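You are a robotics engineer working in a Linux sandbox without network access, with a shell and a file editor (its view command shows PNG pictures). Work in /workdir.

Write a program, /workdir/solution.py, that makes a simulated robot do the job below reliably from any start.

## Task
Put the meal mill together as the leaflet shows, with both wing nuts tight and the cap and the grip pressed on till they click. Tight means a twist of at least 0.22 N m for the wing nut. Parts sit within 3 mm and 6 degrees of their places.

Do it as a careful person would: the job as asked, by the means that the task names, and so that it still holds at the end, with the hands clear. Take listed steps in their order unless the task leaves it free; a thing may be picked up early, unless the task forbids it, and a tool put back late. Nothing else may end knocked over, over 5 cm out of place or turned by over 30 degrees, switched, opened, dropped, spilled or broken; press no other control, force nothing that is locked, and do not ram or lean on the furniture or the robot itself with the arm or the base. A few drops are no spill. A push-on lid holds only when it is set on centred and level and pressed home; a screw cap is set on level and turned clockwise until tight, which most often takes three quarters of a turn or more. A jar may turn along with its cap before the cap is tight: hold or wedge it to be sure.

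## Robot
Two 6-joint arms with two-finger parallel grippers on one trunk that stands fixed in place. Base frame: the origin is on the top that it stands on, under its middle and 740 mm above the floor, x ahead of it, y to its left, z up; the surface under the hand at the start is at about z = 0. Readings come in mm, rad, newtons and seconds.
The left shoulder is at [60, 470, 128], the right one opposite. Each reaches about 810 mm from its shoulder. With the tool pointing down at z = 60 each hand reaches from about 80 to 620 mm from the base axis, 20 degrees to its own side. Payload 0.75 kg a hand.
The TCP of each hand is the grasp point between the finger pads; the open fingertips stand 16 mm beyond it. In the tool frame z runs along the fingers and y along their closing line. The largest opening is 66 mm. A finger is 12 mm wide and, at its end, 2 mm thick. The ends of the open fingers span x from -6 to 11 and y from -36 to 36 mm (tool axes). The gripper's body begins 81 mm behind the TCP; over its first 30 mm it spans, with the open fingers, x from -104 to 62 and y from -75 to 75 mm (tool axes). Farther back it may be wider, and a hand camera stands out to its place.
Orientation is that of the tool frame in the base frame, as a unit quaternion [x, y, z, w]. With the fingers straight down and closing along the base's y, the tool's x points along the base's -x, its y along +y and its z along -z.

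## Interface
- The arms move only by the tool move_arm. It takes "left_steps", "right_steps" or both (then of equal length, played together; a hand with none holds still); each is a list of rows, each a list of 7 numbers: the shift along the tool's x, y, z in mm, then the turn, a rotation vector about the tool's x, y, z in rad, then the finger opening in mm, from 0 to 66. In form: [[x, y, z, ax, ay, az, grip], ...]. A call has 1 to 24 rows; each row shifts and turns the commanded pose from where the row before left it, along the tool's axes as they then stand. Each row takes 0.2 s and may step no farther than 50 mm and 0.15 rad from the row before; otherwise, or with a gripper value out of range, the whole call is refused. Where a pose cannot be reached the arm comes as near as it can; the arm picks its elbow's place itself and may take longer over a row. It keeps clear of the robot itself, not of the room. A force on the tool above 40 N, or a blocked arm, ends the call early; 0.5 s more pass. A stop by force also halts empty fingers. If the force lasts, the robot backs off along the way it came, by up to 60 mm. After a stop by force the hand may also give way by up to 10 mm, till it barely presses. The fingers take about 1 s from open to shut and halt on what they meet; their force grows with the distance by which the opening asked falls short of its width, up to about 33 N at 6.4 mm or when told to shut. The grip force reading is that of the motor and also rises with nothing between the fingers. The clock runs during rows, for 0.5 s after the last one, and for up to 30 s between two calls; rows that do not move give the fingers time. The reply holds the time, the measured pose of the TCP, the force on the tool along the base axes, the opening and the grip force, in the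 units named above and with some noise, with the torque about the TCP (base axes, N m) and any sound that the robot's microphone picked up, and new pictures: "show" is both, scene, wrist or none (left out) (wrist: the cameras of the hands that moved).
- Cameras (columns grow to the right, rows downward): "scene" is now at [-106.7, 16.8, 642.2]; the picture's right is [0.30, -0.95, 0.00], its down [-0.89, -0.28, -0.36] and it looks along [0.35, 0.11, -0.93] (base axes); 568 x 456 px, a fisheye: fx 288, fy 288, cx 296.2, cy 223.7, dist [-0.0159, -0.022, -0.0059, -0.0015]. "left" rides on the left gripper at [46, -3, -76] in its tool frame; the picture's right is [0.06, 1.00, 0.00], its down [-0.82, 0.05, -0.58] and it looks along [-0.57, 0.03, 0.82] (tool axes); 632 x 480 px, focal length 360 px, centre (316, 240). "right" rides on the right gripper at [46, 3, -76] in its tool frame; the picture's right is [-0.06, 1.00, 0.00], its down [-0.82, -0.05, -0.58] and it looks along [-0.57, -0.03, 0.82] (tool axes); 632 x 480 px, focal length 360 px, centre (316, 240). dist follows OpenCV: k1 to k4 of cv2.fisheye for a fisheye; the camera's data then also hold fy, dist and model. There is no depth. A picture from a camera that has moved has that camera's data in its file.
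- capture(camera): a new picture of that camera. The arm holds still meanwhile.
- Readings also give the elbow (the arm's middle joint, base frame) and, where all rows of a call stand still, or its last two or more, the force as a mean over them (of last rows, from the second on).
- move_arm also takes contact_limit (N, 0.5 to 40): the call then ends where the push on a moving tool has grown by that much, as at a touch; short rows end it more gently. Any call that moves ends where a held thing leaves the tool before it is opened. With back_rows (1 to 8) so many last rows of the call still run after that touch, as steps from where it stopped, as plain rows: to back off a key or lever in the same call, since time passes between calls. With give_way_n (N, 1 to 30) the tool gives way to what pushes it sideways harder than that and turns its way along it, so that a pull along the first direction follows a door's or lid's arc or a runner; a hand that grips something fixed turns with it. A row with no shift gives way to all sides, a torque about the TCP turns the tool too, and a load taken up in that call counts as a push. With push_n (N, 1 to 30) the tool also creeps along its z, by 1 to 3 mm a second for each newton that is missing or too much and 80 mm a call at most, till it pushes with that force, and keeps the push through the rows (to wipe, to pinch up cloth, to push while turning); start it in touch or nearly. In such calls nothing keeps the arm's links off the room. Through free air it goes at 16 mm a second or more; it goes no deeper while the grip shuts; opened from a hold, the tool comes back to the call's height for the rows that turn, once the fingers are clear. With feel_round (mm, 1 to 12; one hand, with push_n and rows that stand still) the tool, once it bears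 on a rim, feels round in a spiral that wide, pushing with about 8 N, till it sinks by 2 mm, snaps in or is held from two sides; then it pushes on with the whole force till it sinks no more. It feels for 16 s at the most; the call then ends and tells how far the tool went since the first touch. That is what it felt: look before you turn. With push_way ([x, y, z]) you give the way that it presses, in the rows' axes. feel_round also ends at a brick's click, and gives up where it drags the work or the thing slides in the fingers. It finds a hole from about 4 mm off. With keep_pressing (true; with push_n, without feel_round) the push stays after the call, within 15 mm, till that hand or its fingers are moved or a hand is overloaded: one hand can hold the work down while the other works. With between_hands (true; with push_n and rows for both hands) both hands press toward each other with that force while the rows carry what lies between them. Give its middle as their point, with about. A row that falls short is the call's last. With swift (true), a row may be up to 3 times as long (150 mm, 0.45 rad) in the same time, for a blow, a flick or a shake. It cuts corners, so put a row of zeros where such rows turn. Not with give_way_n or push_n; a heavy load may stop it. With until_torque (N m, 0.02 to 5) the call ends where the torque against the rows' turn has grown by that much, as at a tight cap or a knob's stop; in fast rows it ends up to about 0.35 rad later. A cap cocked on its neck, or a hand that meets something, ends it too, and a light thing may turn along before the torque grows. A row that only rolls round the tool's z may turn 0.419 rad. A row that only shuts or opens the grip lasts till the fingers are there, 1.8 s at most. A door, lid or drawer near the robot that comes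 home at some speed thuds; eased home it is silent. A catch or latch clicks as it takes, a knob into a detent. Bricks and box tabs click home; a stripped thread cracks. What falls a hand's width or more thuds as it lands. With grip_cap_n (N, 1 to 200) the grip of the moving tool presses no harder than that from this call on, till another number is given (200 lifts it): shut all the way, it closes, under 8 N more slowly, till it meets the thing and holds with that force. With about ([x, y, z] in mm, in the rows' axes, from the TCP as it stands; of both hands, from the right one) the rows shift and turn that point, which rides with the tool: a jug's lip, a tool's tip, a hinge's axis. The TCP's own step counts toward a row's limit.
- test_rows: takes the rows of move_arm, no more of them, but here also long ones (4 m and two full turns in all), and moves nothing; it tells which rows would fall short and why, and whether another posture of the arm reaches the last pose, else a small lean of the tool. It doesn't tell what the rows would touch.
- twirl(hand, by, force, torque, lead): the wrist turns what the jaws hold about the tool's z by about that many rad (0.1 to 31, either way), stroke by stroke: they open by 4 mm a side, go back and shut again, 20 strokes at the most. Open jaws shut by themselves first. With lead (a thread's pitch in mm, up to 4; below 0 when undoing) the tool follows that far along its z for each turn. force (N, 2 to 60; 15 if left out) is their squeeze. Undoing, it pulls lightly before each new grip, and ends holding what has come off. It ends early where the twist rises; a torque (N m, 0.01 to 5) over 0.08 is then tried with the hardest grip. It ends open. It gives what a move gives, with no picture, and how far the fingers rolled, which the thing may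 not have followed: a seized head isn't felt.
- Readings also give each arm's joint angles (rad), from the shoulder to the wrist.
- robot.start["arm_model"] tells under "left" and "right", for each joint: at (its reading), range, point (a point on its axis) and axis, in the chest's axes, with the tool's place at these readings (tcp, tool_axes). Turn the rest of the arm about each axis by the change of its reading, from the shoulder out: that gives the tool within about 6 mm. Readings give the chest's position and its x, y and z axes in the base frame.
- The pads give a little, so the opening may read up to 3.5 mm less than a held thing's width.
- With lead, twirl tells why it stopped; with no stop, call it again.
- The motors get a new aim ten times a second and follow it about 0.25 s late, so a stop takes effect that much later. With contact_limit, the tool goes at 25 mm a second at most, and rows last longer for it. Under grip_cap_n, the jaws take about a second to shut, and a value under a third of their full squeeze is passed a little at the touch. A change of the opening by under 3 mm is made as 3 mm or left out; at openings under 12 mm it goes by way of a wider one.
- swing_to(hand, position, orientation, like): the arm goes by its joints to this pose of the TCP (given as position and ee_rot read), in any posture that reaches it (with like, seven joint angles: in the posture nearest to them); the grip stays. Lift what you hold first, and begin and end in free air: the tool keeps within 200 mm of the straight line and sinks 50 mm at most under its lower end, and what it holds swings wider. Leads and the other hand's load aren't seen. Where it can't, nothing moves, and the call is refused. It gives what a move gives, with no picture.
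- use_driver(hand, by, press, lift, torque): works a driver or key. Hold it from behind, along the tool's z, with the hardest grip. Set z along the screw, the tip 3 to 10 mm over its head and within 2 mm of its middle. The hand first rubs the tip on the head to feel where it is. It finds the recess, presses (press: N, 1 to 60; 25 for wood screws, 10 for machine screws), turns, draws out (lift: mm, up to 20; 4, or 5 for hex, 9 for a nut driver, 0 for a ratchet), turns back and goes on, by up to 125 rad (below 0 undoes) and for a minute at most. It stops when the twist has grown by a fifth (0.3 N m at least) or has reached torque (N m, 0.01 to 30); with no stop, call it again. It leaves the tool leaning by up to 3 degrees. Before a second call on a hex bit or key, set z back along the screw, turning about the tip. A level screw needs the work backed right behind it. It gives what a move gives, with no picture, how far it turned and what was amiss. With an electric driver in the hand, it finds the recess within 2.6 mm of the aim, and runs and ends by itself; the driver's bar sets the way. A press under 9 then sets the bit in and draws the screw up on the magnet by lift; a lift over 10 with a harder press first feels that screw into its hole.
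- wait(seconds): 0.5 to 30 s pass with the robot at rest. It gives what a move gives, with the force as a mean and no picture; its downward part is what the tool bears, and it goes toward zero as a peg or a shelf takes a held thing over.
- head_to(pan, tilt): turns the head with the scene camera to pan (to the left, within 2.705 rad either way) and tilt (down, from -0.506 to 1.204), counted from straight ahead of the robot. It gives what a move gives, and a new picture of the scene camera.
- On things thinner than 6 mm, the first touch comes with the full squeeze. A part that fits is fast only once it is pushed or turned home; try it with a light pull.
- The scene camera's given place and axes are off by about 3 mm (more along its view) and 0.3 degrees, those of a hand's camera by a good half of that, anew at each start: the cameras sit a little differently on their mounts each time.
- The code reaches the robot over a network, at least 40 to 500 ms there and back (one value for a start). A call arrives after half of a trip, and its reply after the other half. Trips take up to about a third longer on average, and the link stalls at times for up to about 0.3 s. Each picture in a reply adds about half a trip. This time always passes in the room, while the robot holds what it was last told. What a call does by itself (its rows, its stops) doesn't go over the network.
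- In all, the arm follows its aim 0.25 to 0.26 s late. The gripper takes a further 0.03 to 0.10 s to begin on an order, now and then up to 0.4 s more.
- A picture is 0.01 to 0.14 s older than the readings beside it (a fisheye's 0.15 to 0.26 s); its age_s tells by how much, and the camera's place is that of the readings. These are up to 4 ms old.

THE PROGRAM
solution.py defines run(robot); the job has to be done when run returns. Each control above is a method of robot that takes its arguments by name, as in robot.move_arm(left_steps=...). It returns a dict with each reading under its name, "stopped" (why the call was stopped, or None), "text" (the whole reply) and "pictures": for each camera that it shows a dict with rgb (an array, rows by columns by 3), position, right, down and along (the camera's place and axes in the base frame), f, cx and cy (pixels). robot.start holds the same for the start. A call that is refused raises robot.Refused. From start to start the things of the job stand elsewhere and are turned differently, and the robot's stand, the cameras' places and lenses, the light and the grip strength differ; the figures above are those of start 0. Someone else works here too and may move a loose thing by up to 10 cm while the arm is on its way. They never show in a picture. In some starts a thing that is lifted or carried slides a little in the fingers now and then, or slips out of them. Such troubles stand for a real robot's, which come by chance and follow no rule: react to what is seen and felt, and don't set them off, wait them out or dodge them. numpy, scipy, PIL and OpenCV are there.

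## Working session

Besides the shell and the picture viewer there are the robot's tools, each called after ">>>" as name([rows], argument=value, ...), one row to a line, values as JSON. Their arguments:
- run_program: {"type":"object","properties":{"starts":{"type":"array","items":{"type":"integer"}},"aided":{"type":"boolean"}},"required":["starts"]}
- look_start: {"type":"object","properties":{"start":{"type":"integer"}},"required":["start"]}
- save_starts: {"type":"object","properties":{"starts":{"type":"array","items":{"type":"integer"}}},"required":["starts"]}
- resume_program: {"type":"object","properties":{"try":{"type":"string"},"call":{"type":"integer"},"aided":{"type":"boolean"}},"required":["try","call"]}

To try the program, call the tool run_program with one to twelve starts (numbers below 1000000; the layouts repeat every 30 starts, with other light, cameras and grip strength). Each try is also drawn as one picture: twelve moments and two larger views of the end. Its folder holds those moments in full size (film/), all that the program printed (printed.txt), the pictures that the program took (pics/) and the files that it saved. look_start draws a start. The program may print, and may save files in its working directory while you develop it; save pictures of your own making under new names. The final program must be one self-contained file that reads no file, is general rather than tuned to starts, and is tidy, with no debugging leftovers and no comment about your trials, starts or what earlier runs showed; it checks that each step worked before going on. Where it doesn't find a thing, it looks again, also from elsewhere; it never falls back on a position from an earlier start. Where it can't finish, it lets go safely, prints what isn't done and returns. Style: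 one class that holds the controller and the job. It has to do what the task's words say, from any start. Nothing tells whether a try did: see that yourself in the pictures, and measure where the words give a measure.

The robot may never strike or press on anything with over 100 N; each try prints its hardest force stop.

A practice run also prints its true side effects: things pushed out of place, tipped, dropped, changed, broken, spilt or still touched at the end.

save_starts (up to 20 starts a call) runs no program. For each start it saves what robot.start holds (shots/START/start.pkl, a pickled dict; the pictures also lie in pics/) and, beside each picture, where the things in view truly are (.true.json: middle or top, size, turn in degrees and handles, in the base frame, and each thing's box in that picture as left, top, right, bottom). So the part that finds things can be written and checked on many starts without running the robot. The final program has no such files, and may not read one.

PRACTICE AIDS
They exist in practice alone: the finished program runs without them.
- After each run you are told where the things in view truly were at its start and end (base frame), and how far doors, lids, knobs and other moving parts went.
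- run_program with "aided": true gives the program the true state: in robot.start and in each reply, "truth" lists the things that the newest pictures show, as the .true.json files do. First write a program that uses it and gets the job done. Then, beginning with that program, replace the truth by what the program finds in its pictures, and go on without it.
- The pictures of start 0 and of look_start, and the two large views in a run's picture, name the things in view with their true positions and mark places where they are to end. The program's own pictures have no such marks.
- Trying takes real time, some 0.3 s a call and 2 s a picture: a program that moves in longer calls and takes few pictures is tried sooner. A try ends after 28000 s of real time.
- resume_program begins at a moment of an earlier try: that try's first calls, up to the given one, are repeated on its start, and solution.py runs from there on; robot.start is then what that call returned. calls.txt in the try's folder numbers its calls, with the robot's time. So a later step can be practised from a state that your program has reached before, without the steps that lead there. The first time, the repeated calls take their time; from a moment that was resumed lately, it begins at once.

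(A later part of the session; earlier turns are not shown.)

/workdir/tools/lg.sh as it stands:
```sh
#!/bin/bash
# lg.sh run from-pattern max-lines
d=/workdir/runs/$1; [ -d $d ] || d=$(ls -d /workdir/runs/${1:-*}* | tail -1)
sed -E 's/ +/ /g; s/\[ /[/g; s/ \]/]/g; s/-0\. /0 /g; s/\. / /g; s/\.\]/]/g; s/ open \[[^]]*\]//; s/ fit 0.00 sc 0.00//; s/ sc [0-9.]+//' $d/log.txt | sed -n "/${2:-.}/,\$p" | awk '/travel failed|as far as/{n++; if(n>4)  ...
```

```bash
cd /workdir; sed -n 255,352p src/e_look.py; cat tools/ck.py tools/mock.py tools/plan_test.py
```

```text
    def find(self, views, names, faintest=0.2):
        """Finds things of these names in the views and adds them to the known ones."""
        low, high = placed(self.mill.pose, WORK_AREA).min(0) - 60, placed(self.mill.pose, WORK_AREA).max(0) + 60
        cells = np.dstack(np.meshgrid(*(np.arange(low[i], high[i], CELL) for i in (0, 1)), indexing='ij'))
        for view in views:
            view.open = view.clear * ~cover(view, Record(kind=Record(mesh=FEET), pose=np.eye(4)))
            for thing in self.things:
                if thing.name not in SHELVES or thing is self.mill:
                    view.open *= ~cover(view, thing, 10)
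                    explain(view, thing)
        names = list(names)
        for shelves, least in ((True, 0.2), (False, 0.4), (False, faintest)):
            leads = self.leads(views, [name for name in names if (name in SHELVES) == shelves], cells)
            while True:
                lead = max((t for t in leads if t.name in names and t.score > least),
                           key=lambda t: t.score, default=None)
                if lead is None:
                    break
                thing, before = lead.thing, lead.score
                lead.score = thing.score = match(lead.views, thing.kind, thing.pose, 3) - lead.doubt
                if lead.score > before - 0.01:
                    self.adopt(thing, views)
                    names.remove(thing.name)
                    lead.score = 0.0

    def leads(self, views, names, cells):
        """Things of these names, weighed at the spots where their colours show."""
        votes, leads = {}, []
        for name in dict.fromkeys(names):
            kind = KINDS[name]
            heights = (40,) if name == 'hopper' else (12, 30) if kind.radius < 25 else (12,)
            colour = 'steel' if name == 'pan' else kind.colour
            for z in heights:
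                if (colour, z) not in votes:
                    votes[colour, z] = colour_vote(views, colour, np.insert(cells, 2, z, axis=2))
            spots = likely_spots(kind, [votes[colour, z] for z in heights], cells, 7)
            if name == 'shaft':
                spots[:0] = [placed(t.pose, (0, y, 104)) for t in self.all_named('block') for y in (-30, 30)]
            for number, spot in enumerate(spots):
                leads.append(self.weigh(views, name, spot))
                if kind.radius > 60 and number and max(t.score for t in leads if t.name == name) > 0.42:
                    break
        return leads

    def adopt(self, thing, views):
        """Adds a thing to the known ones, so that nothing else is seen in its place."""
        self.things.append(thing)
        for view in views:
            if thing.name not in SHELVES:
                explain(view, thing)
            else:
                view.colours['brown'] *= ~cover(view, thing)
        if thing.name == 'bridge' and thing.pose[2, 3] > 6 and not self.all_named('rest'):
            self.things.append(Record(name='rest', kind=KINDS['rest'], seated=False, pose=shift(z=-12) @ thing.pose))

    def all_named(self, name):
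        return [thing for thing in self.things if thing.name == name]

    def is_seated(self, name):
        return any(thing.seated for thing in self.all_named(name))

    def missing(self):
        """The names of the parts that have not been found."""
        names = [step.name for step in STAGES]
        for thing in self.things:
            if thing.name in names:
                names.remove(thing.name)
        return names

    def forget(self, thing):
        """Drops a part that is no longer where it was, and notes that place."""
        self.things = [other for other in self.things if other is not thing]
        self.misses.append((thing.name, middle_of(thing)))

    def views_of(self, middle, radius, distance, elevation, count=1, earlier=()):
        """Pictures of a point on the table, from as many sides."""
        views = list(earlier)

        def cost_of(rays):
            steep = abs(np.degrees(np.arcsin(unit(rays)[:, 2])) + elevation) / 40
            alike = sum((unit(rays) @ view.pose[:3, 2] - 0.7).clip(0, 1) * 8 for view in views)
            return steep + alike + norm(rays, axis=1) / 150 + self.random.uniform(0, 0.1, len(rays))

        for _ in range(count):
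            for hand in sorted(SIDE, key=lambda hand: norm(SHOULDER[hand] - middle)):
                self.park(OTHER[hand])
                if self.face(hand, middle, radius, distance + np.array([0, 40, 90]), (42, 54, 64, 75, 85), cost_of):
                    views.append(self.look(hand))
                    break
        return views

    def search(self, name, everywhere):
        """Looks for a lost part around where it was last, or on the whole table."""
        spots = [spot for missed, spot in self.misses if missed == name]
        if everywhere or not spots:
            for hand in SIDE:
                self.park(hand)
from devjob import *
from plan_test import Fake,pitch_of
def from_ck(run,ck):
    d=glob.glob('/workdir/runs/%s'%run)[0];s=int(d.split('start')[-1].split('_')[0])
    r=pickle.load(open(f'/workdir/shots/{s%30}/start.pkl','rb'));a=Assembler(Fake(r))
    vars(a).update(load(f'{d}/ck_{ck}.pkl')['state']);return a
"a stand-in robot with perfect joints and a fixed picture, to catch exceptions"
from devjob import *
class Mock:
    class Refused(Exception): pass
    def __init__(s,start): s.start=start;s.pose={h:reading_pose(start,h) for h in SIDE};s.open={h:66.0 for h in SIDE};s.a=None;s.width=0
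    def reply(s):
        r=dict(stopped=None,text='',clock=0.0,pictures=s.start['pictures'])
        for h in SIDE:
            r[h+'_position']=s.pose[h][:3,3].tolist();r[h+'_ee_rot']=Rotation.from_matrix(s.pose[h][:3,:3]).as_quat().tolist()
            r[h+'_opening']=s.open[h];r[h+'_moment']=[0,0,0.1];r[h+'_wrist_force']=[0,0,1.0]
        return r
    def move_arm(s,**k):
        for h in SIDE:
            for row in k.get(h+'_steps',[]):
                assert np.isfinite(row).all() and norm(row[:3])<=50 and norm(row[3:6])<=0.15,row
                s.pose[h]=s.pose[h]@nudge(np.array(row[:6]));s.open[h]=max(row[6],s.width) if row[6]==0 else row[6]
        return s.reply()
    def swing_to(s,hand,position,orientation,like):
        s.pose[hand]=shift(*position);s.pose[hand][:3,:3]=Rotation.from_quat(orientation).as_matrix();return s.reply()
    def capture(s,camera): return s.reply()
    def head_to(s,**k): return s.reply()
    def wait(s,**k): return s.reply()
    def test_rows(s,**k): return {'text':''}
class Dev(Logged,Assembler): pass
def mocked(run,ck):
    d=glob.glob('/workdir/runs/%s'%run)[0];s=int(d.split('start')[-1].split('_')[0])
    os.makedirs('/tmp/mock_start%d'%s,exist_ok=True);os.chdir('/tmp/mock_start%d'%s)
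    m=Mock(pickle.load(open(f'/workdir/shots/{s%30}/start.pkl','rb')));a=Dev(m);a.setup();a.out=sys.stdout
    fresh={h:dict(vars(arm)) for h,arm in a.arms.items()}
    vars(a).update(load(f'{d}/ck_{ck}.pkl')['state'])
    for h,arm in a.arms.items():
        for k,v in fresh[h].items(): vars(arm).setdefault(k,v)
        arm.lag=np.zeros(6);arm.aim=m.pose[h]=forward(h,arm.joints)
    a.reply=m.reply();return a,m
from devjob import *
class Fake:
    def __init__(s,r): s.start=r;s.n=0
    def test_rows(s,**k): s.n+=1;return {'text':''}
def pitch_of(g): return round(np.degrees(np.arctan2(-g.pose[2,0],-g.pose[2,2])))
def world(s):
    MM=pickle.load(open('/workdir/mills.pkl','rb'));r=pickle.load(open(f'/workdir/shots/{s}/start.pkl','rb'));a=Assembler(Fake(r))
    for arm in a.arms.values(): arm.joints=arm.rest
    a.floor=0.0;a.mill=Record(name='mill',kind=KINDS['mill'],pose=MM[s],seated=True);a.things=[a.mill,new('tin',MM[s]@shift(268,-490))]
    a.things+=from_truth(truth_things(s));return a
def clear(a,t,out,depth=0):
    m=a.plan(t)
    if m is None:
        b=a.blocker(t,None)
        if b is None or depth>1: out.append('STUCK-'+t.name);return False
        if not clear(a,b,out,depth+1): return False
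        return clear(a,t,out,depth+1)
    t.pose=m.goal;out.append('[%s]'%t.name);return True
if __name__=='__main__':
  for s in map(int,sys.argv[1:]):
    a=world(s);out=[];t00=time.time()
    for t in a.misplaced(): clear(a,t,out)
    for st in STAGES:
        l=[t for t in a.things if t.name==st.name and not t.seated]
        if not l: out.append(st.name+':absent');continue
        t=max(l,key=lambda t:t.pose[1,3]*np.sign(st.seat[1,3]));t0=time.time();txt=st.name[:4]+':'
        for k in range(7):
            m=a.plan(t,st)
            if m is None:
                b=a.blocker(t,st)
                if b is not None and clear(a,b,out): continue
                txt+='NONE';t.pose=a.seat_of(st);break
            txt+='%s%d'%(m.hand[0],pitch_of(m.grip))+('d%d'%m.drop if m.drop>2 else '')+('' if m.final else '>')
            t.pose=a.seat_of(st)@m.goal if m.final else m.goal
            if m.final: break
        if st.name=='shaft': t.pose=a.seat_of(st)@rz(-pi/2)
        t.seated=True
        if os.environ.get('V') or 'NONE' in txt or '>' in txt or time.time()-t0>3: out.append(txt+('(%.0fs)'%(time.time()-t0) if time.time()-t0>3 else ''))
    print(s,a.mill.pose[:2,3].round(),' '.join(out),'%.0fs'%(time.time()-t00),'tests',a.robot.n,flush=True)
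```

```bash
cd /workdir; W=150 tools/lg.sh 033_start14 "STAGE 9" 400 | grep -v -E "settled|views|wings|stroke" | cut -c1-150 | head -150
```

```text
STAGE 9 bush
 526 inspect bush d=[0.9 0.5 -0.2] r=[0 0 3] fit 0.89 [524, 526]
 plan bush left pitch 50 final True moves 1 drop 2 to [0 0 0] 1.3s
 529 pre-grasp d=[0 2 2.8] r=[0 0 0] fit 0.06 [529]
 536 inspect bush NO bush d=[0 0 -0] r=[0 0 0] fit 0.06 [533, 536]
 SEARCH bush False
 got [('bush', array([144., 154., 11]), 0.75)] missing []
 547 inspect bush d=[-2 -1.2 -0.2] r=[0 0 5.2] fit 0.88 [545, 547]
 plan bush right pitch -40 final True moves 1 drop 2 to [0 0 0] 0.7s
 553 pre-grasp d=[-0.2 -0.4 -0.7] r=[0 0 0.1] fit 0.71 [553]
 555 grasp d=[0.4 1.7 -0.7] r=[0 0.2 -0.3] 
 558 in hand d=[-6 6.9 -1.4] r=[16.8 13.3 -0.9] fit 0.67 [558]
 568 sighted d=[-0.1 -9.4 8.7] r=[-21.7 1.3 0.2] fit 0.77 [563, 565, 568]
 578 sighted d=[-0.3 0 2.4] r=[-0.6 0.4 0.9] fit 0.83 [573, 575, 578]
 585 hold moved 0.3 d=[0 0.1 -0.3] r=[0.1 0.1 -0] fit 0.83 [585]
 585 gate 63/0 short 1.5 d=[-1.2 0.8 -7.5] r=[0.2 -0.3 0.3] fit 0.83 
 591 hold moved 0.7 d=[0.2 0.2 -0.6] r=[0 -0.4 0.1] fit 0.86 [591]
 591 gate 33/0 short 2.4 d=[-0.8 3.5 -6.6] r=[0.5 -0.1 0.2] fit 0.86 
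 596 hold moved 0.2 d=[0 0 -0.1] r=[-0.2 0.2 -0] fit 0.84 [596]
 596 gate 10/0 short 6.2 d=[0.5 4.7 -1.8] r=[0.7 -0.3 0.1] fit 0.84 
 599 hold moved 0.4 d=[0 0.2 -0.3] r=[1 0.1 -0] fit 0.88 [599]
 599 gate 10/1 short 3.5 d=[1.4 1.7 -4.5] r=[0.1 -0.2 -0.3] fit 0.88 
 607 sighted d=[0.1 0.7 6.4] r=[3.3 0 1.6] fit 0.64 [601, 604, 607]
 615 hold moved 0.2 d=[0 -0.3 -0] r=[-0.8 0 0.1] fit 0.91 [615]
 615 gate 10/0 short 5.9 d=[-0.1 1.5 -2.1] r=[0.4 0 0.2] fit 0.91 
 619 hold moved 0.2 d=[-0.2 -0.3 0.1] r=[-0.8 0.7 -0.2] fit 0.84 [619]
 619 gate 10/1 short 6.2 d=[-1.1 1.6 -1.8] r=[0.6 -0.2 -0.1] fit 0.84 
 627 sighted d=[-0.7 0 1.4] r=[0.7 1.1 -1.6] fit 0.53 [621, 624, 627]
 632 hold moved 0.1 d=[-0.1 0 -0.1] r=[-0.1 0.3 -0.2] fit 0.90 [632]
 632 gate 10/0 short 4.4 d=[-0.3 2.2 -3.6] r=[0.5 -0.3 -0] fit 0.90 
 635 hold moved 0.1 d=[0 0 -0] r=[-0.1 0 0] fit 0.87 [635]
 635 gate 10/1 short 4.3 d=[-1.5 2.3 -3.7] r=[0.6 -0.2 -0.2] fit 0.87 
 642 sighted d=[-0.8 0.4 4.8] r=[1.9 1.5 -4.4] fit 0.52 [637, 640, 642]
 654 sighted d=[1 -0.1 0.5] r=[-0.8 0.8 1.1] fit 0.56 [648, 651, 654]
 659 hold moved 0.1 d=[-0.1 -0.1 0.1] r=[-0.3 0.3 -0.2] fit 0.83 [659]
 659 gate 10/0 short 7.1 d=[0.3 2.7 -0.8] r=[0.9 -0.1 0.1] fit 0.83 
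 663 hold moved 0.1 d=[0 -0.2 0] r=[-0.5 0 -0.2] fit 0.91 [663]
 663 gate 10/1 short 7.2 d=[-0.5 1.2 -0.8] r=[0.6 -0.4 0.3] fit 0.91 
 TRUE mill shaft [338 -31 150] y-175 t1 ; bush [336 -37 286] y13 t21
 PUT AWAY
 671 set down d=[1.1 -1.3 -0.8] r=[0 0 -0.1] fit 0.68 [669]
 678 inspect bush d=[6.4 -12.2 -0.2] r=[0 0 61.5] fit 0.69 [676, 678]
 plan bush right pitch -44 final True moves 1 drop 2 to [0 0 -0] 0.6s
 681 pre-grasp d=[0.6 1 -0.5] r=[0 0 0] fit 0.73 [681]
 684 grasp d=[-1 -0.5 -0.1] r=[-0.1 0 0.2] 
 687 in hand d=[-0.8 0.3 -0.9] r=[0.1 0.2 -0] fit 0.63 [687]
 696 sighted d=[2.7 -0.5 2.2] r=[-0.5 0.7 1.2] fit 0.83 [692, 694, 696]
 707 sighted d=[-3.9 0.1 0.1] r=[-0.5 0.8 1.1] fit 0.87 [702, 704, 707]
 714 hold moved 0.4 d=[0.2 0.3 -0.3] r=[0.8 -0.4 0.1] fit 0.90 [714]
 714 gate 63/0 short 1.0 d=[0 0.4 -8] r=[-0.2 0 0.2] fit 0.90 
 720 hold moved 0.7 d=[0.1 0.4 -0.6] r=[0.5 -0.1 -0] fit 0.84 [720]
 720 gate 33/0 short 0.2 d=[1.7 0.5 -8.8] r=[-0.2 -0.2 0] fit 0.84 
 725 hold moved 0.1 d=[0.1 0 -0.1] r=[0.1 -0.2 0.2] fit 0.84 [725]
 725 gate 10/0 short 6.6 d=[2.3 1.8 -1.4] r=[0.7 -0.5 0.1] fit 0.84 
 728 hold moved 0.2 d=[0.1 0 -0.2] r=[0 -0.2 0.1] fit 1.00 [728]
 728 gate 10/1 short -2.0 d=[-0.1 0.6 -10] r=[-0.2 0.2 0.2] fit 1.00 
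 733 let go d=[0 0.6 -1] r=[0 0.6 -2.6] fit 0.74 [731, 733]
 TRUE mill shaft [340 -30 150] y-175 t0 ; bush [339 -30 196] y13 t0
CHECKPOINT 10 call 733 real 2534 (robot 2189) clock 1746
STAGE 10 wing nut
 739 inspect wing nut d=[-2.2 0.1 -0.2] r=[0 0 0.1] fit 0.80 [737, 739]
 plan wing nut left pitch 47 final True moves 1 drop 0 to [0 0 0] 0.3s
 743 pre-grasp d=[0.2 0 -1.1] r=[0 0 -0] fit 0.78 [743]
 745 grasp d=[0.4 -0.5 0.2] r=[0 0 0] 
 748 in hand d=[-0.1 1.1 -1.7] r=[0.1 0 0.3] fit 0.92 [748]
 758 sighted d=[3.2 -2 5.4] r=[-0.8 -0.1 0.5] fit 0.35 [752, 755, 758]
 766 sighted d=[0.9 2.5 0.1] r=[-0.2 0.1 0.4] fit 0.49 [760, 763, 766]
 775 hold moved 0.4 d=[0.1 -0.4 -0.2] r=[-0.4 -0.3 -0.1] fit 0.76 [775]
 775 gate 5/0 short -0.4 d=[0.6 -0.3 -5.9] r=[-0.4 0 0.2] fit 0.76 
 781 let go d=[-0.3 -0.3 -1.6] r=[-0.9 0.3 0] fit 0.78 [778, 781]
 TRUE mill shaft [340 -30 150] y-175 t0 ; wing nut [340 44 213] y-15 t0
 788 over lean 4 miss 0.7 d=[0 0 -1.3] r=[-0.1 -0.1 0.1] [785]
 TRUE wing nut [340 44 212] y-168 t0
 TRUE wing nut [340 44 212] y21 t0
 TRUE wing nut [340 44 211] y-163 t0
 TRUE wing nut [340 44 211] y17 t0
 TRUE wing nut [340 44 210] y-160 t0
 TRUE wing nut [340 44 209] y21 t0
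 TRUE wing nut [340 44 209] y-160 t0
 TRUE wing nut [340 44 208] y17 t0
 TRUE wing nut [340 44 207] y-157 t0
 TRUE wing nut [340 44 207] y24 t0
 TRUE wing nut [340 44 206] y-159 t0
 TRUE wing nut [340 44 206] y73 t0
 897 nut -0.7 over its bottom d=[0 0 0] r=[0 0 -0] fit 0.87 [897]
 TRUE bridge [339 -30 190] y90 t0 ; wing nut [340 44 206] y73 t0
 tight True most 36.12831551628262
CHECKPOINT 11 call 897 real 3042 (robot 2677) clock 2229
STAGE 11 wing nut
 904 inspect wing nut d=[-2.4 0.3 -0.1] r=[0 0 -1.1] fit 0.77 [901, 904]
 plan wing nut left pitch -72 final False moves 2 drop 0 to [426 316 8] 5.6s
 912 pre-grasp d=[1.2 -0.8 -0.3] r=[0 0.1 0.7] fit 0.64 [912]
 915 grasp d=[0.5 -0.8 1.4] r=[-0.3 -0.2 -0] 
 918 in hand d=[0 0.6 -1.3] r=[-0.4 1.3 0] fit 0.76 [918]
 923 set down d=[-0.5 -0.6 -1.7] r=[0 0 -0.4] fit 0.79 [921]
 929 inspect wing nut d=[-0.4 -1.2 -0.2] r=[0 0 -0.5] fit 0.85 [927, 929]
 plan wing nut left pitch 84 final True moves 1 drop 0 to [0 0 0] 0.3s
 933 pre-grasp d=[-1 1 -0.5] r=[-0.1 0 -0.3] fit 0.70 [933]
 938 grasp d=[0 0.4 -1.8] r=[-0.1 -0.1 0.2] 
 939 bad width 24.2 d=[0 0 0] r=[0 0 0] fit 0.70 
 945 inspect wing nut d=[-2.1 3.5 0.5] r=[0.1 0 -2.2] fit 0.78 [943, 945]
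 plan wing nut left pitch -84 final True moves 1 drop 0 to [0 0 0] 0.3s
 948 pre-grasp d=[1.2 -1.6 -0.4] r=[0 0 -1.2] fit 0.53 [948]
 951 grasp d=[0.4 1.4 -2.2] r=[0.1 0.1 0.5] 
 952 bad width 9.5 d=[0 0 -0] r=[0 0 0] fit 0.53 
 958 inspect wing nut d=[0 6.9 0.4] r=[-176.6 -34.6 -0.1] fit 0.80 [956, 958]
 plan wing nut left pitch 74 final True moves 1 drop 0 to [0 0 0] 0.3s
 961 pre-grasp d=[0.3 1 -0.8] r=[-0.1 0 -0.9] fit 0.68 [961]
 964 grasp d=[1.3 0.2 -2.5] r=[-0.1 0 0.3] 
 965 bad width 24.2 d=[0 0 -0] r=[0 0 0] fit 0.68 
 972 inspect wing nut d=[2 4.4 0.8] r=[0.1 0 -1.7] fit 0.75 [969, 972]
 plan wing nut left pitch -78 final True moves 1 drop 0 to [0 0 0] 0.3s
 975 pre-grasp d=[0.3 -1.2 -1.5] r=[0 0 -0.2] fit 0.73 [975]
 980 grasp d=[1.6 0.8 -2.5] r=[-0.2 -0.2 0.3] 
 983 in hand d=[1 0.2 -1.8] r=[-1 0 -0.1] fit 0.87 [983]
 [989 move_arm] stopped in row 1 (left hand): the held thing left the tool; the commanded pose is now the measured one heard: thud
 travel failed right [0.39 0.03 1.77 0.84 1.3 -1.68]
 994 sighted d=[-0.5 1 5.5] r=[0.3 -0.2 0.4] fit 0.40 [988, 992, 994]
 1000 let go d=[0.6 0.2 2.3] r=[-0.1 -0.1 8] fit 0.13 [998, 1000]
 1005 let go d=[-0.2 0.8 -0.1] r=[0.1 -0.1 5.5] fit 0.08 [1001, 1003, 1005]
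 RECOVER wing nut
 SEARCH wing nut False
 got [('wing nut', array([329., -270., 10]), 0.64)] missing []
 1018 inspect wing nut d=[1 -0.3 -0.4] r=[0 0 0.3] fit 0.69 [1016, 1018]
 recovered True
 TRUE mill shaft [340 -30 150] y-175 t0 ; wing nut [340 44 206] y73 t0
 CHECK PAN
 TRUE meal pan [321 -29 25] y-91 t0
 1022 inspect wing nut d=[-0.7 0.6 -0.1] r=[0 0 0.1] fit 0.72 [1020, 1022]
 plan wing nut right pitch 0 final True moves 1 drop 0 to [0 0 0] 0.4s
 1025 pre-grasp d=[-0.1 0.2 -0.9] r=[0 0 -0.4] fit 0.80 [1025]
 1027 grasp d=[-1 0.6 -0.6] r=[0.1 -0.1 0.5] 
 1030 in hand d=[0.1 -0.4 -0.8] r=[0 0.5 0.2] fit 0.81 [1030]
 1041 sighted d=[0.4 -0.5 1.1] r=[-1.3 0.1 0] fit 0.58 [1035, 1038, 1041]
 1047 hold moved 0.3 d=[-0.3 0 -0.3] r=[-0.1 0.6 0.1] fit 0.84 [1047]
 1047 gate 5/0 short 2.9 d=[-0.5 0.8 -2.6] r=[0.1 -0.4 0.3] fit 0.84 
 1053 let go d=[0 0 2.4] r=[0 -0.2 1.4] fit 0.10 [1050, 1053]
 1059 let go d=[-0.4 0.3 -4.9] r=[0.1 -0.2 -5.6] fit 0.21 [1054, 1056, 1059]
 RECOVER wing nut
 SEARCH wing nut False
 got [('wing nut', array([63., -198., 8]), 0.63)] missing []
 1071 inspect wing nut d=[0.7 -1.5 -0.2] r=[0 0 -1.1] fit 0.74 [1069, 1071]
 recovered True
 TRUE mill shaft [340 -30 150] y-175 t0 ; wing nut [340 44 206] y73 t0
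 1076 inspect wing nut d=[-0.5 1.1 0] r=[0 0 -0.9] fit 0.76 [1073, 1076]
 plan wing nut right pitch 84 final True moves 1 drop 0 to [0 0 0] 0.4s
 1079 pre-grasp d=[-0.5 -0.2 -0.8] r=[0 0 0.3] fit 0.65 [1079]
 1082 grasp d=[0.4 -0.8 -2.5] r=[0.1 -0.1 0.2] 
 1083 bad width 0.0 d=[0 0 0] r=[0 0 0] fit 0.65 
 1089 inspect wing nut d=[-7.1 -18 4.6] r=[-42.3 -25.1 152] fit 0.76 [1087, 1089]
```

```bash
cd /workdir; W=150 tools/lg.sh 033_start14 "1076 inspect" 400 | grep -v -E "settled|views|wings|stroke|TRUE wing" | cut -c1-150 | head -90; for s in 17; do W=150 tools/lg.sh 033_start$s "STAGE 9" 400 | grep -v -E "settled|views|wings|stroke|hold moved" | cut -c1-150 | awk '/CHECKPOINT 10/{exit} {print}' | head -70; done
```

```text
 1076 inspect wing nut d=[-0.5 1.1 0] r=[0 0 -0.9] fit 0.76 [1073, 1076]
 plan wing nut right pitch 84 final True moves 1 drop 0 to [0 0 0] 0.4s
 1079 pre-grasp d=[-0.5 -0.2 -0.8] r=[0 0 0.3] fit 0.65 [1079]
 1082 grasp d=[0.4 -0.8 -2.5] r=[0.1 -0.1 0.2] 
 1083 bad width 0.0 d=[0 0 0] r=[0 0 0] fit 0.65 
 1089 inspect wing nut d=[-7.1 -18 4.6] r=[-42.3 -25.1 152] fit 0.76 [1087, 1089]
 plan wing nut NONE 0.3s
 1095 inspect wing nut d=[-0.6 0.2 -0.7] r=[-1.1 0.3 -0.3] fit 0.82 [1092, 1095]
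 plan wing nut right pitch -72 final False moves 2 drop 0 to [345 -244 8] 4.5s
 1100 pre-grasp d=[0.2 -0.3 -0.5] r=[0 0 1.1] fit 0.76 [1100]
 1103 grasp d=[-0.2 -0.8 -0.4] r=[0 -0.4 0.2] 
 1106 in hand d=[0.6 -0.5 0.9] r=[1.3 1.2 2.2] fit 0.85 [1106]
 1111 set down d=[0 0.6 -0.1] r=[-0.3 0.2 -0] fit 0.82 [1109]
 1117 inspect wing nut d=[0.7 0.1 -0.2] r=[0 0 -1.3] fit 0.71 [1115, 1117]
 plan wing nut right pitch -84 final True moves 1 drop 0 to [0 0 0] 0.3s
 1120 pre-grasp d=[-0.7 -0.1 -1.5] r=[0 0 0.7] fit 0.74 [1120]
 1124 grasp d=[1 0.5 -1.8] r=[0.2 -0.3 0.2] 
 1125 bad width 0.0 d=[0 0 -0] r=[0 0 0] fit 0.74 
 1131 inspect wing nut d=[11.3 1.8 -6.7] r=[-111.1 -32.2 112.5] fit 0.66 [1129, 1131]
 plan wing nut right pitch -12 final True moves 1 drop 0 to [0 0 0] 0.2s
 1134 pre-grasp d=[0.4 0.4 -0.3] r=[0 0.1 0.1] fit 0.76 [1134]
 1136 grasp d=[-0.1 1.2 -0.6] r=[0.3 -0.3 -0.2] 
 1139 in hand d=[-0.6 -0.4 -1.4] r=[-0.3 0.7 0.1] fit 0.69 [1139]
 1150 sighted d=[0.1 2.2 6.6] r=[-0.4 -0.4 0.8] fit 0.68 [1144, 1147, 1150]
 1157 hold moved 0.5 d=[0 -0.2 -0.5] r=[0 -0.4 0.2] fit 0.82 [1157]
 1157 gate 5/0 short 2.1 d=[0.1 1 -3.4] r=[0.4 -0.3 -0.2] fit 0.82 
 1163 let go d=[0.1 -0.3 -1.7] r=[-0.9 -0.2 -1.6] fit 0.77 [1160, 1163]
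 TRUE mill shaft [340 -30 150] y-175 t0 ; wing nut [340 44 206] y73 t0 ; wing nut [340 -104 213] y178 t0
 1170 over lean 0 miss 0.5 d=[0 0.5 -0.9] r=[-0.2 0 -0.1] [1166]
 [1274 move_arm] stopped in row 24 (right hand): the torque grew by the amount asked; the commanded pose is now the measured one 
 [1286 move_arm] stopped in row 3 (right hand): the held thing left the tool; the commanded pose is now the measured one 
 1290 nut -0.7 over its bottom d=[0 0 0] r=[0 0 -0] fit 0.76 [1290]
 TRUE bridge [340 -30 190] y91 t0 ; wing nut [340 44 206] y73 t0 ; wing nut [340 -104 205] y156 t0
 tight True most inf
 1299 over lean 2 miss 0.7 d=[0.4 -0.6 0.5] r=[0.1 -0.2 -0.4] [1295]
 [1312 move_arm] stopped in row 15 (left hand): the torque grew by the amount asked; the commanded pose is now the measured one 
 [1332 move_arm] stopped in row 3 (left hand): the held thing left the tool; the commanded pose is now the measured one 
 1336 nut -2.4 over its bottom d=[0 0 0] r=[0 0 -0] fit 0.80 [1336]
 TRUE bridge [340 -30 190] y90 t0 ; wing nut [340 44 206] y0 t0 ; wing nut [340 -104 205] y156 t0
 tight True most inf
CHECKPOINT 12 call 1336 real 4195 (robot 3737) clock 3315
STAGE 12 setting ring
 1343 inspect setting ring d=[-0.9 0.7 -0.1] r=[0 0 0.7] fit 0.75 [1341, 1343]
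 plan setting ring right pitch -43 final True moves 1 drop 0 to [0 0 -0] 0.7s
 1346 pre-grasp d=[0.4 -0.6 -0.7] r=[0 0 0.1] fit 0.80 [1346]
 1348 grasp d=[-0.6 0.6 1.5] r=[-0.2 0 0.1] 
 1351 in hand d=[0.9 0 -1] r=[0.4 0.5 0.2] fit 0.69 [1351]
 1360 sighted d=[1.6 0.4 8.1] r=[0.3 -0.1 -1.6] fit 0.69 [1356, 1358, 1360]
 1366 hold moved 0.1 d=[-0.1 0 0] r=[-0.2 0.3 0.3] fit 0.81 [1366]
 1366 gate 41/0 short -0.2 d=[-0.2 -0.2 -9.2] r=[-0.2 -0.2 0] fit 0.81 
 1373 hold moved 0.7 d=[-0.2 0 0.6] r=[-0.2 0.4 0.2] fit 0.80 [1373]
 1373 gate 11/0 short 1.5 d=[0.1 0.7 -10] r=[-0.1 -0.3 0.4] fit 0.80 
 1378 let go d=[0.1 -0.5 -0.6] r=[-1 1.4 2.2] fit 0.83 [1376, 1378]
 TRUE mill shaft [340 -30 150] y-175 t0 ; setting ring [340 -30 214] y155 t0
CHECKPOINT 13 call 1378 real 4304 (robot 3838) clock 3399
STAGE 13 crank
 1386 inspect crank d=[-0.5 0.4 -0.1] r=[0 0 -0.2] fit 0.63 [1383, 1386]
 plan crank right pitch 12 final False moves 2 drop 0 to [289 -182 0] 0.8s
 1389 pre-grasp d=[-0.9 -1 -1.1] r=[0.1 0.1 0.2] fit 0.77 [1389]
 1393 grasp d=[0.8 -2.2 0.6] r=[0 0.1 -0.1] 
 1396 in hand d=[0.6 0 -3.1] r=[1.6 -1.4 -0] fit 0.73 [1396]
 1401 set down d=[1.1 0.5 -0.4] r=[0.4 -0.2 -0.2] fit 0.71 [1399]
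 1408 inspect crank d=[4.6 4.1 -0] r=[0 0 -1.9] fit 0.41 [1405, 1408]
 plan crank right pitch -12 final True moves 1 drop 0 to [0 0 0] 0.2s
 1412 pre-grasp d=[-0.4 -0.8 -0.6] r=[0 0.1 0.3] fit 0.34 [1412]
 1414 grasp d=[0.1 0.8 0] r=[0 0.2 0] 
 1417 in hand d=[-0.9 -0.3 -0.5] r=[0.7 1.1 0.2] fit 0.66 [1417]
 1427 sighted d=[-0.4 -1 5.9] r=[-0.8 0.7 3.3] fit 0.59 [1422, 1424, 1427]
 1433 hold moved 1.8 d=[0.2 -0.5 -0.3] r=[-1.9 -0.6 -0] fit 0.67 [1433]
 1433 gate 27/0 short 0.8 d=[-0.3 0.7 -8.2] r=[0 -0.2 0.1] fit 0.67 
 1439 hold moved 1.9 d=[0.3 -0.5 -0.9] r=[-2.2 -0.4 -0.2] fit 0.71 [1439]
 1439 gate 14/0 short 1.7 d=[0.3 0.4 -12.8] r=[0.2 -0.5 0.2] fit 0.71 
 1445 let go d=[1 0.1 -1.8] r=[0.1 0.4 1.1] fit 0.75 [1442, 1445]
 TRUE mill shaft [340 -31 150] y-179 t1 ; crank [340 -88 238] y-90 t7
CHECKPOINT 14 call 1445 real 4488 (robot 4003) clock 3565
STAGE 14 grip
 1450 inspect grip d=[0.1 -0.9 -0.1] r=[0 0 -0.3] fit 0.83 [1448, 1450]
 plan grip left pitch -60 final True moves 1 drop 0 to [0 0 0] 0.2s
 1453 pre-grasp d=[-0.9 1 -0.9] r=[0 0 -0.1] fit 0.43 [1453]
 1455 grasp d=[0.7 0 -0.2] r=[-0.1 0 0] 
 1458 in hand d=[-1.4 -0.8 -1.2] r=[0.2 0 -0.3] fit 0.83 [1458]
 1468 sighted d=[0.4 3.2 4.3] r=[0.5 -0.4 -0.8] fit 0.77 [1464, 1466, 1468]
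 1479 sighted d=[-0.8 0.7 4.5] r=[-0.1 0.4 0.3] fit 0.62 [1474, 1476, 1479]
 1487 hold moved 0.1 d=[0.1 0 0.1] r=[0 -0.1 0.2] fit 0.80 [1487]
 1487 gate 31/0 short 1.4 d=[-0.9 3.4 -24.3] r=[-0.3 0.1 -0.4] fit 0.80 
 1488 push 3 [-2 5 -1] d=[-0.1 1.5 -1.8] r=[0.6 -0.2 -0.1] 
 1489 push 6 [-2 2 2] d=[-0.6 0.7 -9.2] r=[1.2 0.6 -0.2] 
 1490 push 9 [3 -8 11] d=[-1.3 -1.1 -14.4] r=[0.7 0.6 -0.4] 
 1496 let go d=[0 -0.1 1] r=[0.4 -0.6 2.1] fit 0.77 [1494, 1496]
 TRUE mill shaft [340 -31 150] y179 t1 ; crank [340 -88 238] y-91 t7 ; crank grip [339 -146 254] y105 t7
STAGE 9 bush
 537 inspect bush d=[-0.1 0.1 -0.1] r=[0 0 -5.7] fit 0.90 [534, 537]
 plan bush left pitch -33 final True moves 1 drop 2 to [0 0 0] 1.0s
 540 pre-grasp d=[-0.1 -0.2 -0.8] r=[0 0 0.1] fit 0.77 [540]
 542 grasp d=[0.6 0.5 0.3] r=[-0.5 -0.2 0.1] 
 545 in hand d=[-1.6 -0.1 -1.8] r=[-0.7 0.7 -0.3] fit 0.67 [545]
 555 sighted d=[0.1 -2.1 5.6] r=[0.7 0.2 -1.6] fit 0.87 [550, 552, 555]
 564 gate 63/0 short -1.3 d=[-0.3 -0.2 -10.3] r=[0.2 0.2 -0.4] fit 0.94 
 570 gate 33/0 short -0.2 d=[0.6 0.6 -9.2] r=[-0.1 0.1 0.2] fit 1.00 
 575 gate 10/0 short 5.9 d=[1.1 -0.1 -2.1] r=[-0.8 -0.4 -0.3] fit 0.97 
 579 gate 10/1 short 6.1 d=[2.4 -0.3 -1.9] r=[-0.8 -0.8 0.1] fit 0.97 
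 586 sighted d=[0.4 0.1 1.1] r=[0.6 -1.5 -0.1] fit 0.68 [581, 583, 586]
 595 sighted d=[1.3 -0.3 4.5] r=[0.2 1.3 2.7] fit 0.78 [591, 593, 595]
 601 gate 10/0 short 5.8 d=[-0.1 -1.2 -2.2] r=[-0.8 -0.3 0.1] fit 0.98 
 605 gate 10/1 short 5.7 d=[-1 -1.5 -2.2] r=[-0.8 -0.3 0.3] fit 0.97 
 611 sighted d=[-0.3 -0.2 2.7] r=[-1.1 0.4 0.7] fit 0.76 [607, 609, 611]
 620 sighted d=[0.6 -0.3 4.9] r=[0.5 0.9 1.5] fit 0.79 [615, 617, 620]
 625 gate 10/0 short 6.0 d=[0 -1.3 -2] r=[-0.9 -0.5 0] fit 0.98 
 629 gate 10/1 short 5.7 d=[-1.3 -1.6 -2.3] r=[-0.8 -0.5 -0.2] fit 0.98 
 636 sighted d=[-0.7 -0.1 4.5] r=[-1.3 0.8 -2.5] fit 0.70 [631, 634, 636]
 645 gate 10/0 short 5.3 d=[0.1 -1.4 -2.7] r=[-0.8 -0.3 -0] fit 1.00 
 649 gate 10/1 short 5.3 d=[-0.4 -1.9 -2.7] r=[-0.9 -0.6 0.1] fit 1.00 
 TRUE mill shaft [341 -29 150] y-176 t1 ; bush [340 -31 286] y174 t2
 PUT AWAY
 658 set down d=[-0.6 -0.9 -0.4] r=[-0.5 0 -0] fit 0.69 [656]
 666 inspect bush d=[-1.2 -0.1 -0.2] r=[0 0 166.9] fit 0.94 [663, 666]
 plan bush right pitch -40 final True moves 1 drop 2 to [0 0 0] 0.7s
 672 pre-grasp d=[-0.4 0.5 -0.6] r=[0 0 0.1] fit 0.68 [672]
 674 grasp d=[0.6 0.6 0.3] r=[0 0.1 -0.3] 
 677 in hand d=[-4.9 6.7 -2.4] r=[17 11.2 -0.4] fit 0.69 [677]
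 686 sighted d=[-0.6 -0.5 6.6] r=[-0.2 0.5 1.4] fit 0.44 [682, 684, 686]
 694 sighted d=[-0.3 -6.8 7.2] r=[-20.1 -1.1 0.7] fit 0.80 [689, 691, 694]
 702 sighted d=[-0.5 -1.9 3] r=[0.2 -0.2 -1.9] fit 0.90 [697, 699, 702]
 707 gate 63/0 short 0.3 d=[0.2 -0.5 -8.7] r=[0.2 0 -0.1] fit 0.85 
 713 gate 33/0 short -1.5 d=[0.2 -0.7 -10.5] r=[0.4 -0.2 0] fit 0.89 
 718 gate 10/0 short 6.3 d=[1.8 -0.1 -1.7] r=[1 -0.5 -0.6] fit 0.88 
 722 gate 10/1 short 6.3 d=[0.8 0.7 -1.7] r=[1 -0.5 -0.1] fit 0.94 
 730 sighted d=[0.4 -0.3 4.9] r=[0.9 -1.1 2] fit 0.61 [724, 727, 730]
 736 gate 10/0 short 4.3 d=[1.8 0.4 -3.7] r=[0.4 -0.2 -0.1] fit 0.90 
 739 gate 10/1 short 4.4 d=[1.5 0.4 -3.6] r=[0.3 -0.2 -0.3] fit 0.93 
 747 sighted d=[0.2 0 6.7] r=[-0.3 -0.2 1.9] fit 0.57 [741, 744, 747]
 753 gate 10/0 short 6.5 d=[1.2 1 -1.5] r=[1 0.3 -0.4] fit 0.94 
 757 gate 10/1 short 6.5 d=[1.4 1 -1.5] r=[1.1 -0.3 -0.5] fit 0.95 
 765 sighted d=[0.5 0 3.9] r=[-0.2 -0.5 -0.4] fit 0.59 [759, 762, 765]
 772 gate 10/0 short 0.2 d=[-0.3 -0.3 -7.8] r=[-0.1 0.1 0.1] fit 0.93 
 778 let go d=[0.2 0.7 -1.5] r=[0.2 0 -4.7] fit 0.85 [775, 778]
 TRUE mill shaft [340 -30 150] y-176 t0 ; bush [341 -29 196] y-130 t0
```

```bash
cd /workdir; grep -h -A4 "plan wing nut" runs/03[0-3]*/log.txt | grep -E "plan wing|bad width|in hand|grasp d" | grep -v pre-grasp | awk '/plan/{p=$6" "$8" "$4} /bad width/{print p, "BAD", $4} /in hand/{print p, "OK"}' | awk '{k=$1" "$2" "$4; c[k]++} END{for(k in c) print k, c[k]}' | sort -n; cat tools/devjob.py | head -150
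```

```text
-96 False OK 1
-84 True BAD 2
-84 True OK 1
-78 True OK 1
-72 False OK 2
-60 False OK 1
-48 False OK 1
-43 True BAD 1
-40 True OK 3
-24 True OK 2
-12 True OK 1
0 True OK 1
24 True OK 1
45 False OK 20
47 False OK 1
47 True BAD 2
47 True OK 6
50 False OK 1
50 True BAD 1
50 True OK 4
54 True BAD 1
57 False OK 17
74 True BAD 1
74 True OK 1
84 True BAD 4
84 True OK 6
from dev import *
import io
NAME={'meal pan':'pan','mill shaft':'shaft','feed worm':'worm','crank grip':'grip','shaft cap':'cap'}
def truth_things(start):
    seen={}
    for c in ('scene','left','right'):
        for t in json.load(open(f'/workdir/shots/{start%30}/pics/000_{c}.true.json'))['things']: seen[(t['name'],tuple(t['centre']))]=t
    return list(seen.values())
def truth_pose(t):
    n=NAME.get(t['name'],t['name']);K=KINDS[n];c=np.array(t['centre'])
    yaw=radians(t['yaw'])+(pi/2 if n in('bridge','hopper') else 0)
    if t['tilt']<20: R=rz(yaw)
    elif t['tilt']>160: R=rz(yaw)@ry(pi)
    else: R=rz(yaw)@rx(radians(90 if n!='grip' else 87))@rz(-pi/2)
    return n,shift(*c)@R@shift(*-K.middle)
def new(n,T): return Record(name=n,kind=KINDS[n],pose=T,seated=False)
def keep_outs(M): return [new('leaflet',M),new('tin',M@shift(268,-490))]
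def from_truth(L):
    out=[]
    for t in L:
        if t['name'] in('peg board','shaft block','bridge rest'): continue
        n,T=truth_pose(t);out.append(new(n,T))
        if n=='shaft': out.append(new('block',T@shift(30,0,-6)@rz(pi/2)))
        if n=='bridge': out.append(new('rest',T@shift(0,0,-12)))
    return out
def start_no(): return int(os.getcwd().split('start')[-1].split('_')[0])
class Saver(pickle.Pickler):
    def persistent_id(self,o):
        if isinstance(o,Record):
            for n,k in KINDS.items():
                if k is o: return n
class Loader(pickle.Unpickler):
    def persistent_load(self,n): return KINDS[n]
def save(o,f):
    with open(f,'wb') as h: Saver(h).dump(o)
def load(f): return Loader(open(f,'rb')).load()
class Spy:
    "counts and logs the calls"
    def __init__(self,robot,job): self.r=robot;self.start=robot.start;self.Refused=robot.Refused;self.job=job;self.n=0;self.limit=1e9;self.truth=None;self.log=[];self.spent=0
    def __getattr__(self,name):
        f=getattr(self.r,name)
        def call(**k):
            if self.n>self.limit: self.limit+=60;raise RuntimeError('call limit')
            t=time.time();r=f(**k);self.spent+=time.time()-t;self.n+=1;self.last=r
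            if r.get('truth'): self.truth=r['truth']
            if name not in('capture','test_rows'):
                self.log.append(dict(n=self.n,name=name,args=k,reply={a:b for a,b in r.items() if a not in('pictures','truth') and (a!='text' or r['stopped'] or r.get('heard'))},aim={h:a.aim for h,a in self.job.arms.items()},lag={h:a.lag for h,a in self.job.arms.items()},way={h:a.way for h,a in self.job.arms.items()}))
                extra=[l for l in r['text'].split('\n') if any(w in l.lower() for w in('heard','click','snap','thud','sound','felt','feel','crack','as far as','twist','slid'))]
                if r['stopped'] or extra: self.job.say('   [%d %s] %s %s'%(self.n,name,r['stopped'],' | '.join(extra)[:400]))
            return r
        return call
class Logged:
    "keeps every view, with the things as they were believed, for later study"
    tag=''
    def setup(self):
        self.robot=Spy(self.robot,self);self.views=[];self.t0=time.time();self.out=open('log.txt','w')
    def say(self,*a): print(*a,file=self.out,flush=True)
    def look(self,camera):
        v=super().look(camera);r=self.robot.last
        v.rgb=r['pictures'][camera]['rgb'];v.tag=self.tag;v.truth=r.get('truth');v.n=self.robot.n;v.pose0=v.pose;v.table=self.table_colour[camera]
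        v.before=[(t.name,t.pose,t.seated) for t in self.things];self.pending=getattr(self,'pending',[])+[v]
        if self.tag=='prepare': self.flush()
        return v
    def flush(self,keep=False):
        os.makedirs('v',exist_ok=True)
        for v in getattr(self,'pending',[]):
            d={k:x for k,x in vars(v).items() if k not in('image','edges','clear','colours','rgb','open')};d['after']=[(t.name,t.pose,t.seated) for t in self.things]
            d['png']=cv2.imencode('.png',v.rgb)[1];pickle.dump(d,open('v/%04d.pkl'%v.n,'wb'));del v.rgb
        self.pending=[]
    def report(self,what,thing,ref):
        e=step_of(inv(ref)@thing.pose);e[:3]=ref[:3,:3]@e[:3];e[3:]=np.degrees(ref[:3,:3]@e[3:])
        V=[v.n for v in getattr(self,'pending',[])];self.flush()
        self.say('  %4d %-22s d=%s r=%s fit %.2f sc %.2f open %s %s'%(self.robot.n,what,e[:3].round(1),e[3:].round(1),getattr(thing,'fit',0),getattr(thing,'score',0),[round(a.opening,1) for a in self.arms.values()],V or ''))
    def true(self,names):
        T=getattr(self.robot,'truth',None)
        if isinstance(T,dict): T=T['things']
        if isinstance(T,list): self.say('      TRUE',' ; '.join('%s %s y%d t%d'%(t['name'],np.round(t['centre']).astype(int),t['yaw'],t['tilt']) for t in T if NAME.get(t['name'],t['name']) in names and t['centre'][2]>24))
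    def survey(self,views):
        V=super().survey(views)
        if not hasattr(self,'views_n'): self.views_n=[v.n for v in V];self.view_poses=[v.pose for v in V];self.say('misfit',len(self.misfit),np.sqrt((self.misfit**2).mean(0)),'views',len(V))
        self.flush();return V
    def check_truth(self):
        import find_test;self.found=[];bad,sc,ex=find_test.check(self,'start%d'%start_no());self.say('FOUND bad',bad,'missing',self.missing())
    def search(self,name,everywhere):
        self.say('  SEARCH',name,everywhere);super().search(name,everywhere);self.flush();self.say('   got',[(t.name,middle_of(t).round(),round(float(t.score),2)) for t in self.all_named(name) if not t.seated],'missing',self.missing())
    def misplaced(self):
        r=super().misplaced();self.say('  misplaced',[t.name for t in r]);return r
    def peek(self,hand,thing):
        if self.robot.start.get('truth'): self.true((thing.name,'crank'))
    def sight(self,hand,*a,**k):
        V=super().sight(hand,*a,**k);T=self.turning_parts()
        self.say('      views',[(round(float(np.degrees(np.arctan2(*v.pose[1::-1,2])))),round(float(np.degrees(np.arcsin(-v.pose[2,2]))))) for v in V],'shaft lean %s yaw %.0f'%(np.degrees(T[0].pose[:2,2]).round(1),np.degrees(np.arctan2(*T[0].pose[1::-1,0]))%90) if T else '','trim',step_of(self.arms[hand].trim)[:3].round(1));return V
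    def screw(self,thing,most):
        r=super().screw(thing,most);self.true((thing.name,'bridge'));self.say('  tight',r,'most',most);return r
    def check_pan(self):
        self.say('  CHECK PAN');super().check_pan();self.true(('pan',))
    def recover(self,thing):
        self.say('  RECOVER',thing.name);r=super().recover(thing);self.say('  recovered',r);return r
    def put_away(self,move):
        self.say('  PUT AWAY');return super().put_away(move)
    def insert(self,step,move):
        r=super().insert(step,move);self.true((step.name,'shaft','crank'));return r
    def inspect(self,thing):
        b=thing.pose;n=thing.name;r=super().inspect(thing);self.report('inspect %s%s'%(n,'' if r else ' NO '+thing.name),thing,b);return r
    def plan(self,thing,step=None,without=()):
        t=time.time();m=super().plan(thing,step,without)
        if len(without): return m
        self.say('  plan',thing.name,'NONE' if m is None else '%s pitch %d final %s moves %d drop %.0f to %s'%(m.hand,round(np.degrees(np.arctan2(-m.grip.pose[2,0],-m.grip.pose[2,2]))),m.final,m.moves,m.drop,m.goal[:3,3].round()),'%.1fs'%(time.time()-t));return m
    def travel(self,hand,goal,*a,**k):
        r=super().travel(hand,goal,*a,**k)
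        if not r: self.say('  travel failed',hand,np.round(goal,2))
        return r
    def checkpoint(self,name):
        self.flush();d={k:v for k,v in vars(self).items() if k not in('robot','views','out','pending','reply','t0','found')}
        save(dict(state=d,n=self.robot.n),f'ck_{name}.pkl');pickle.dump(self.robot.log,open('calls.pkl','wb'))
        self.say('CHECKPOINT',name,'call',self.robot.n,'real %.0f (robot %.0f) clock %.0f'%(time.time()-self.t0,self.robot.spent,self.reply['clock']))
    def restore(self,f):
        D=load(f);self.floor=0.0;vars(self).update(D['state']);self.robot.n=D['n'];self.reply=self.robot.start
def load_view(run,n):
    if not os.path.isdir(run): run=glob.glob(f'/workdir/runs/{run}*')[0]
    v=Record(**pickle.load(open(f'{run}/v/{n:04d}.pkl','rb')));v.rgb=cv2.imdecode(v.png,1)
    v.image=cv2.GaussianBlur(100*v.rgb.astype(np.uint16),(0,0),0.7);v.clear=np.ones(v.image.shape[:2],np.uint8)
    if v.table.max()<300: v.table=v.table*100
    for s in v.screens: v.clear*=1-silhouette(v,s)
    v.edges=edge_map(v.image)*v.clear[...,None];v.colours=colour_maps(v.image,v.clear,v.table);return v
```

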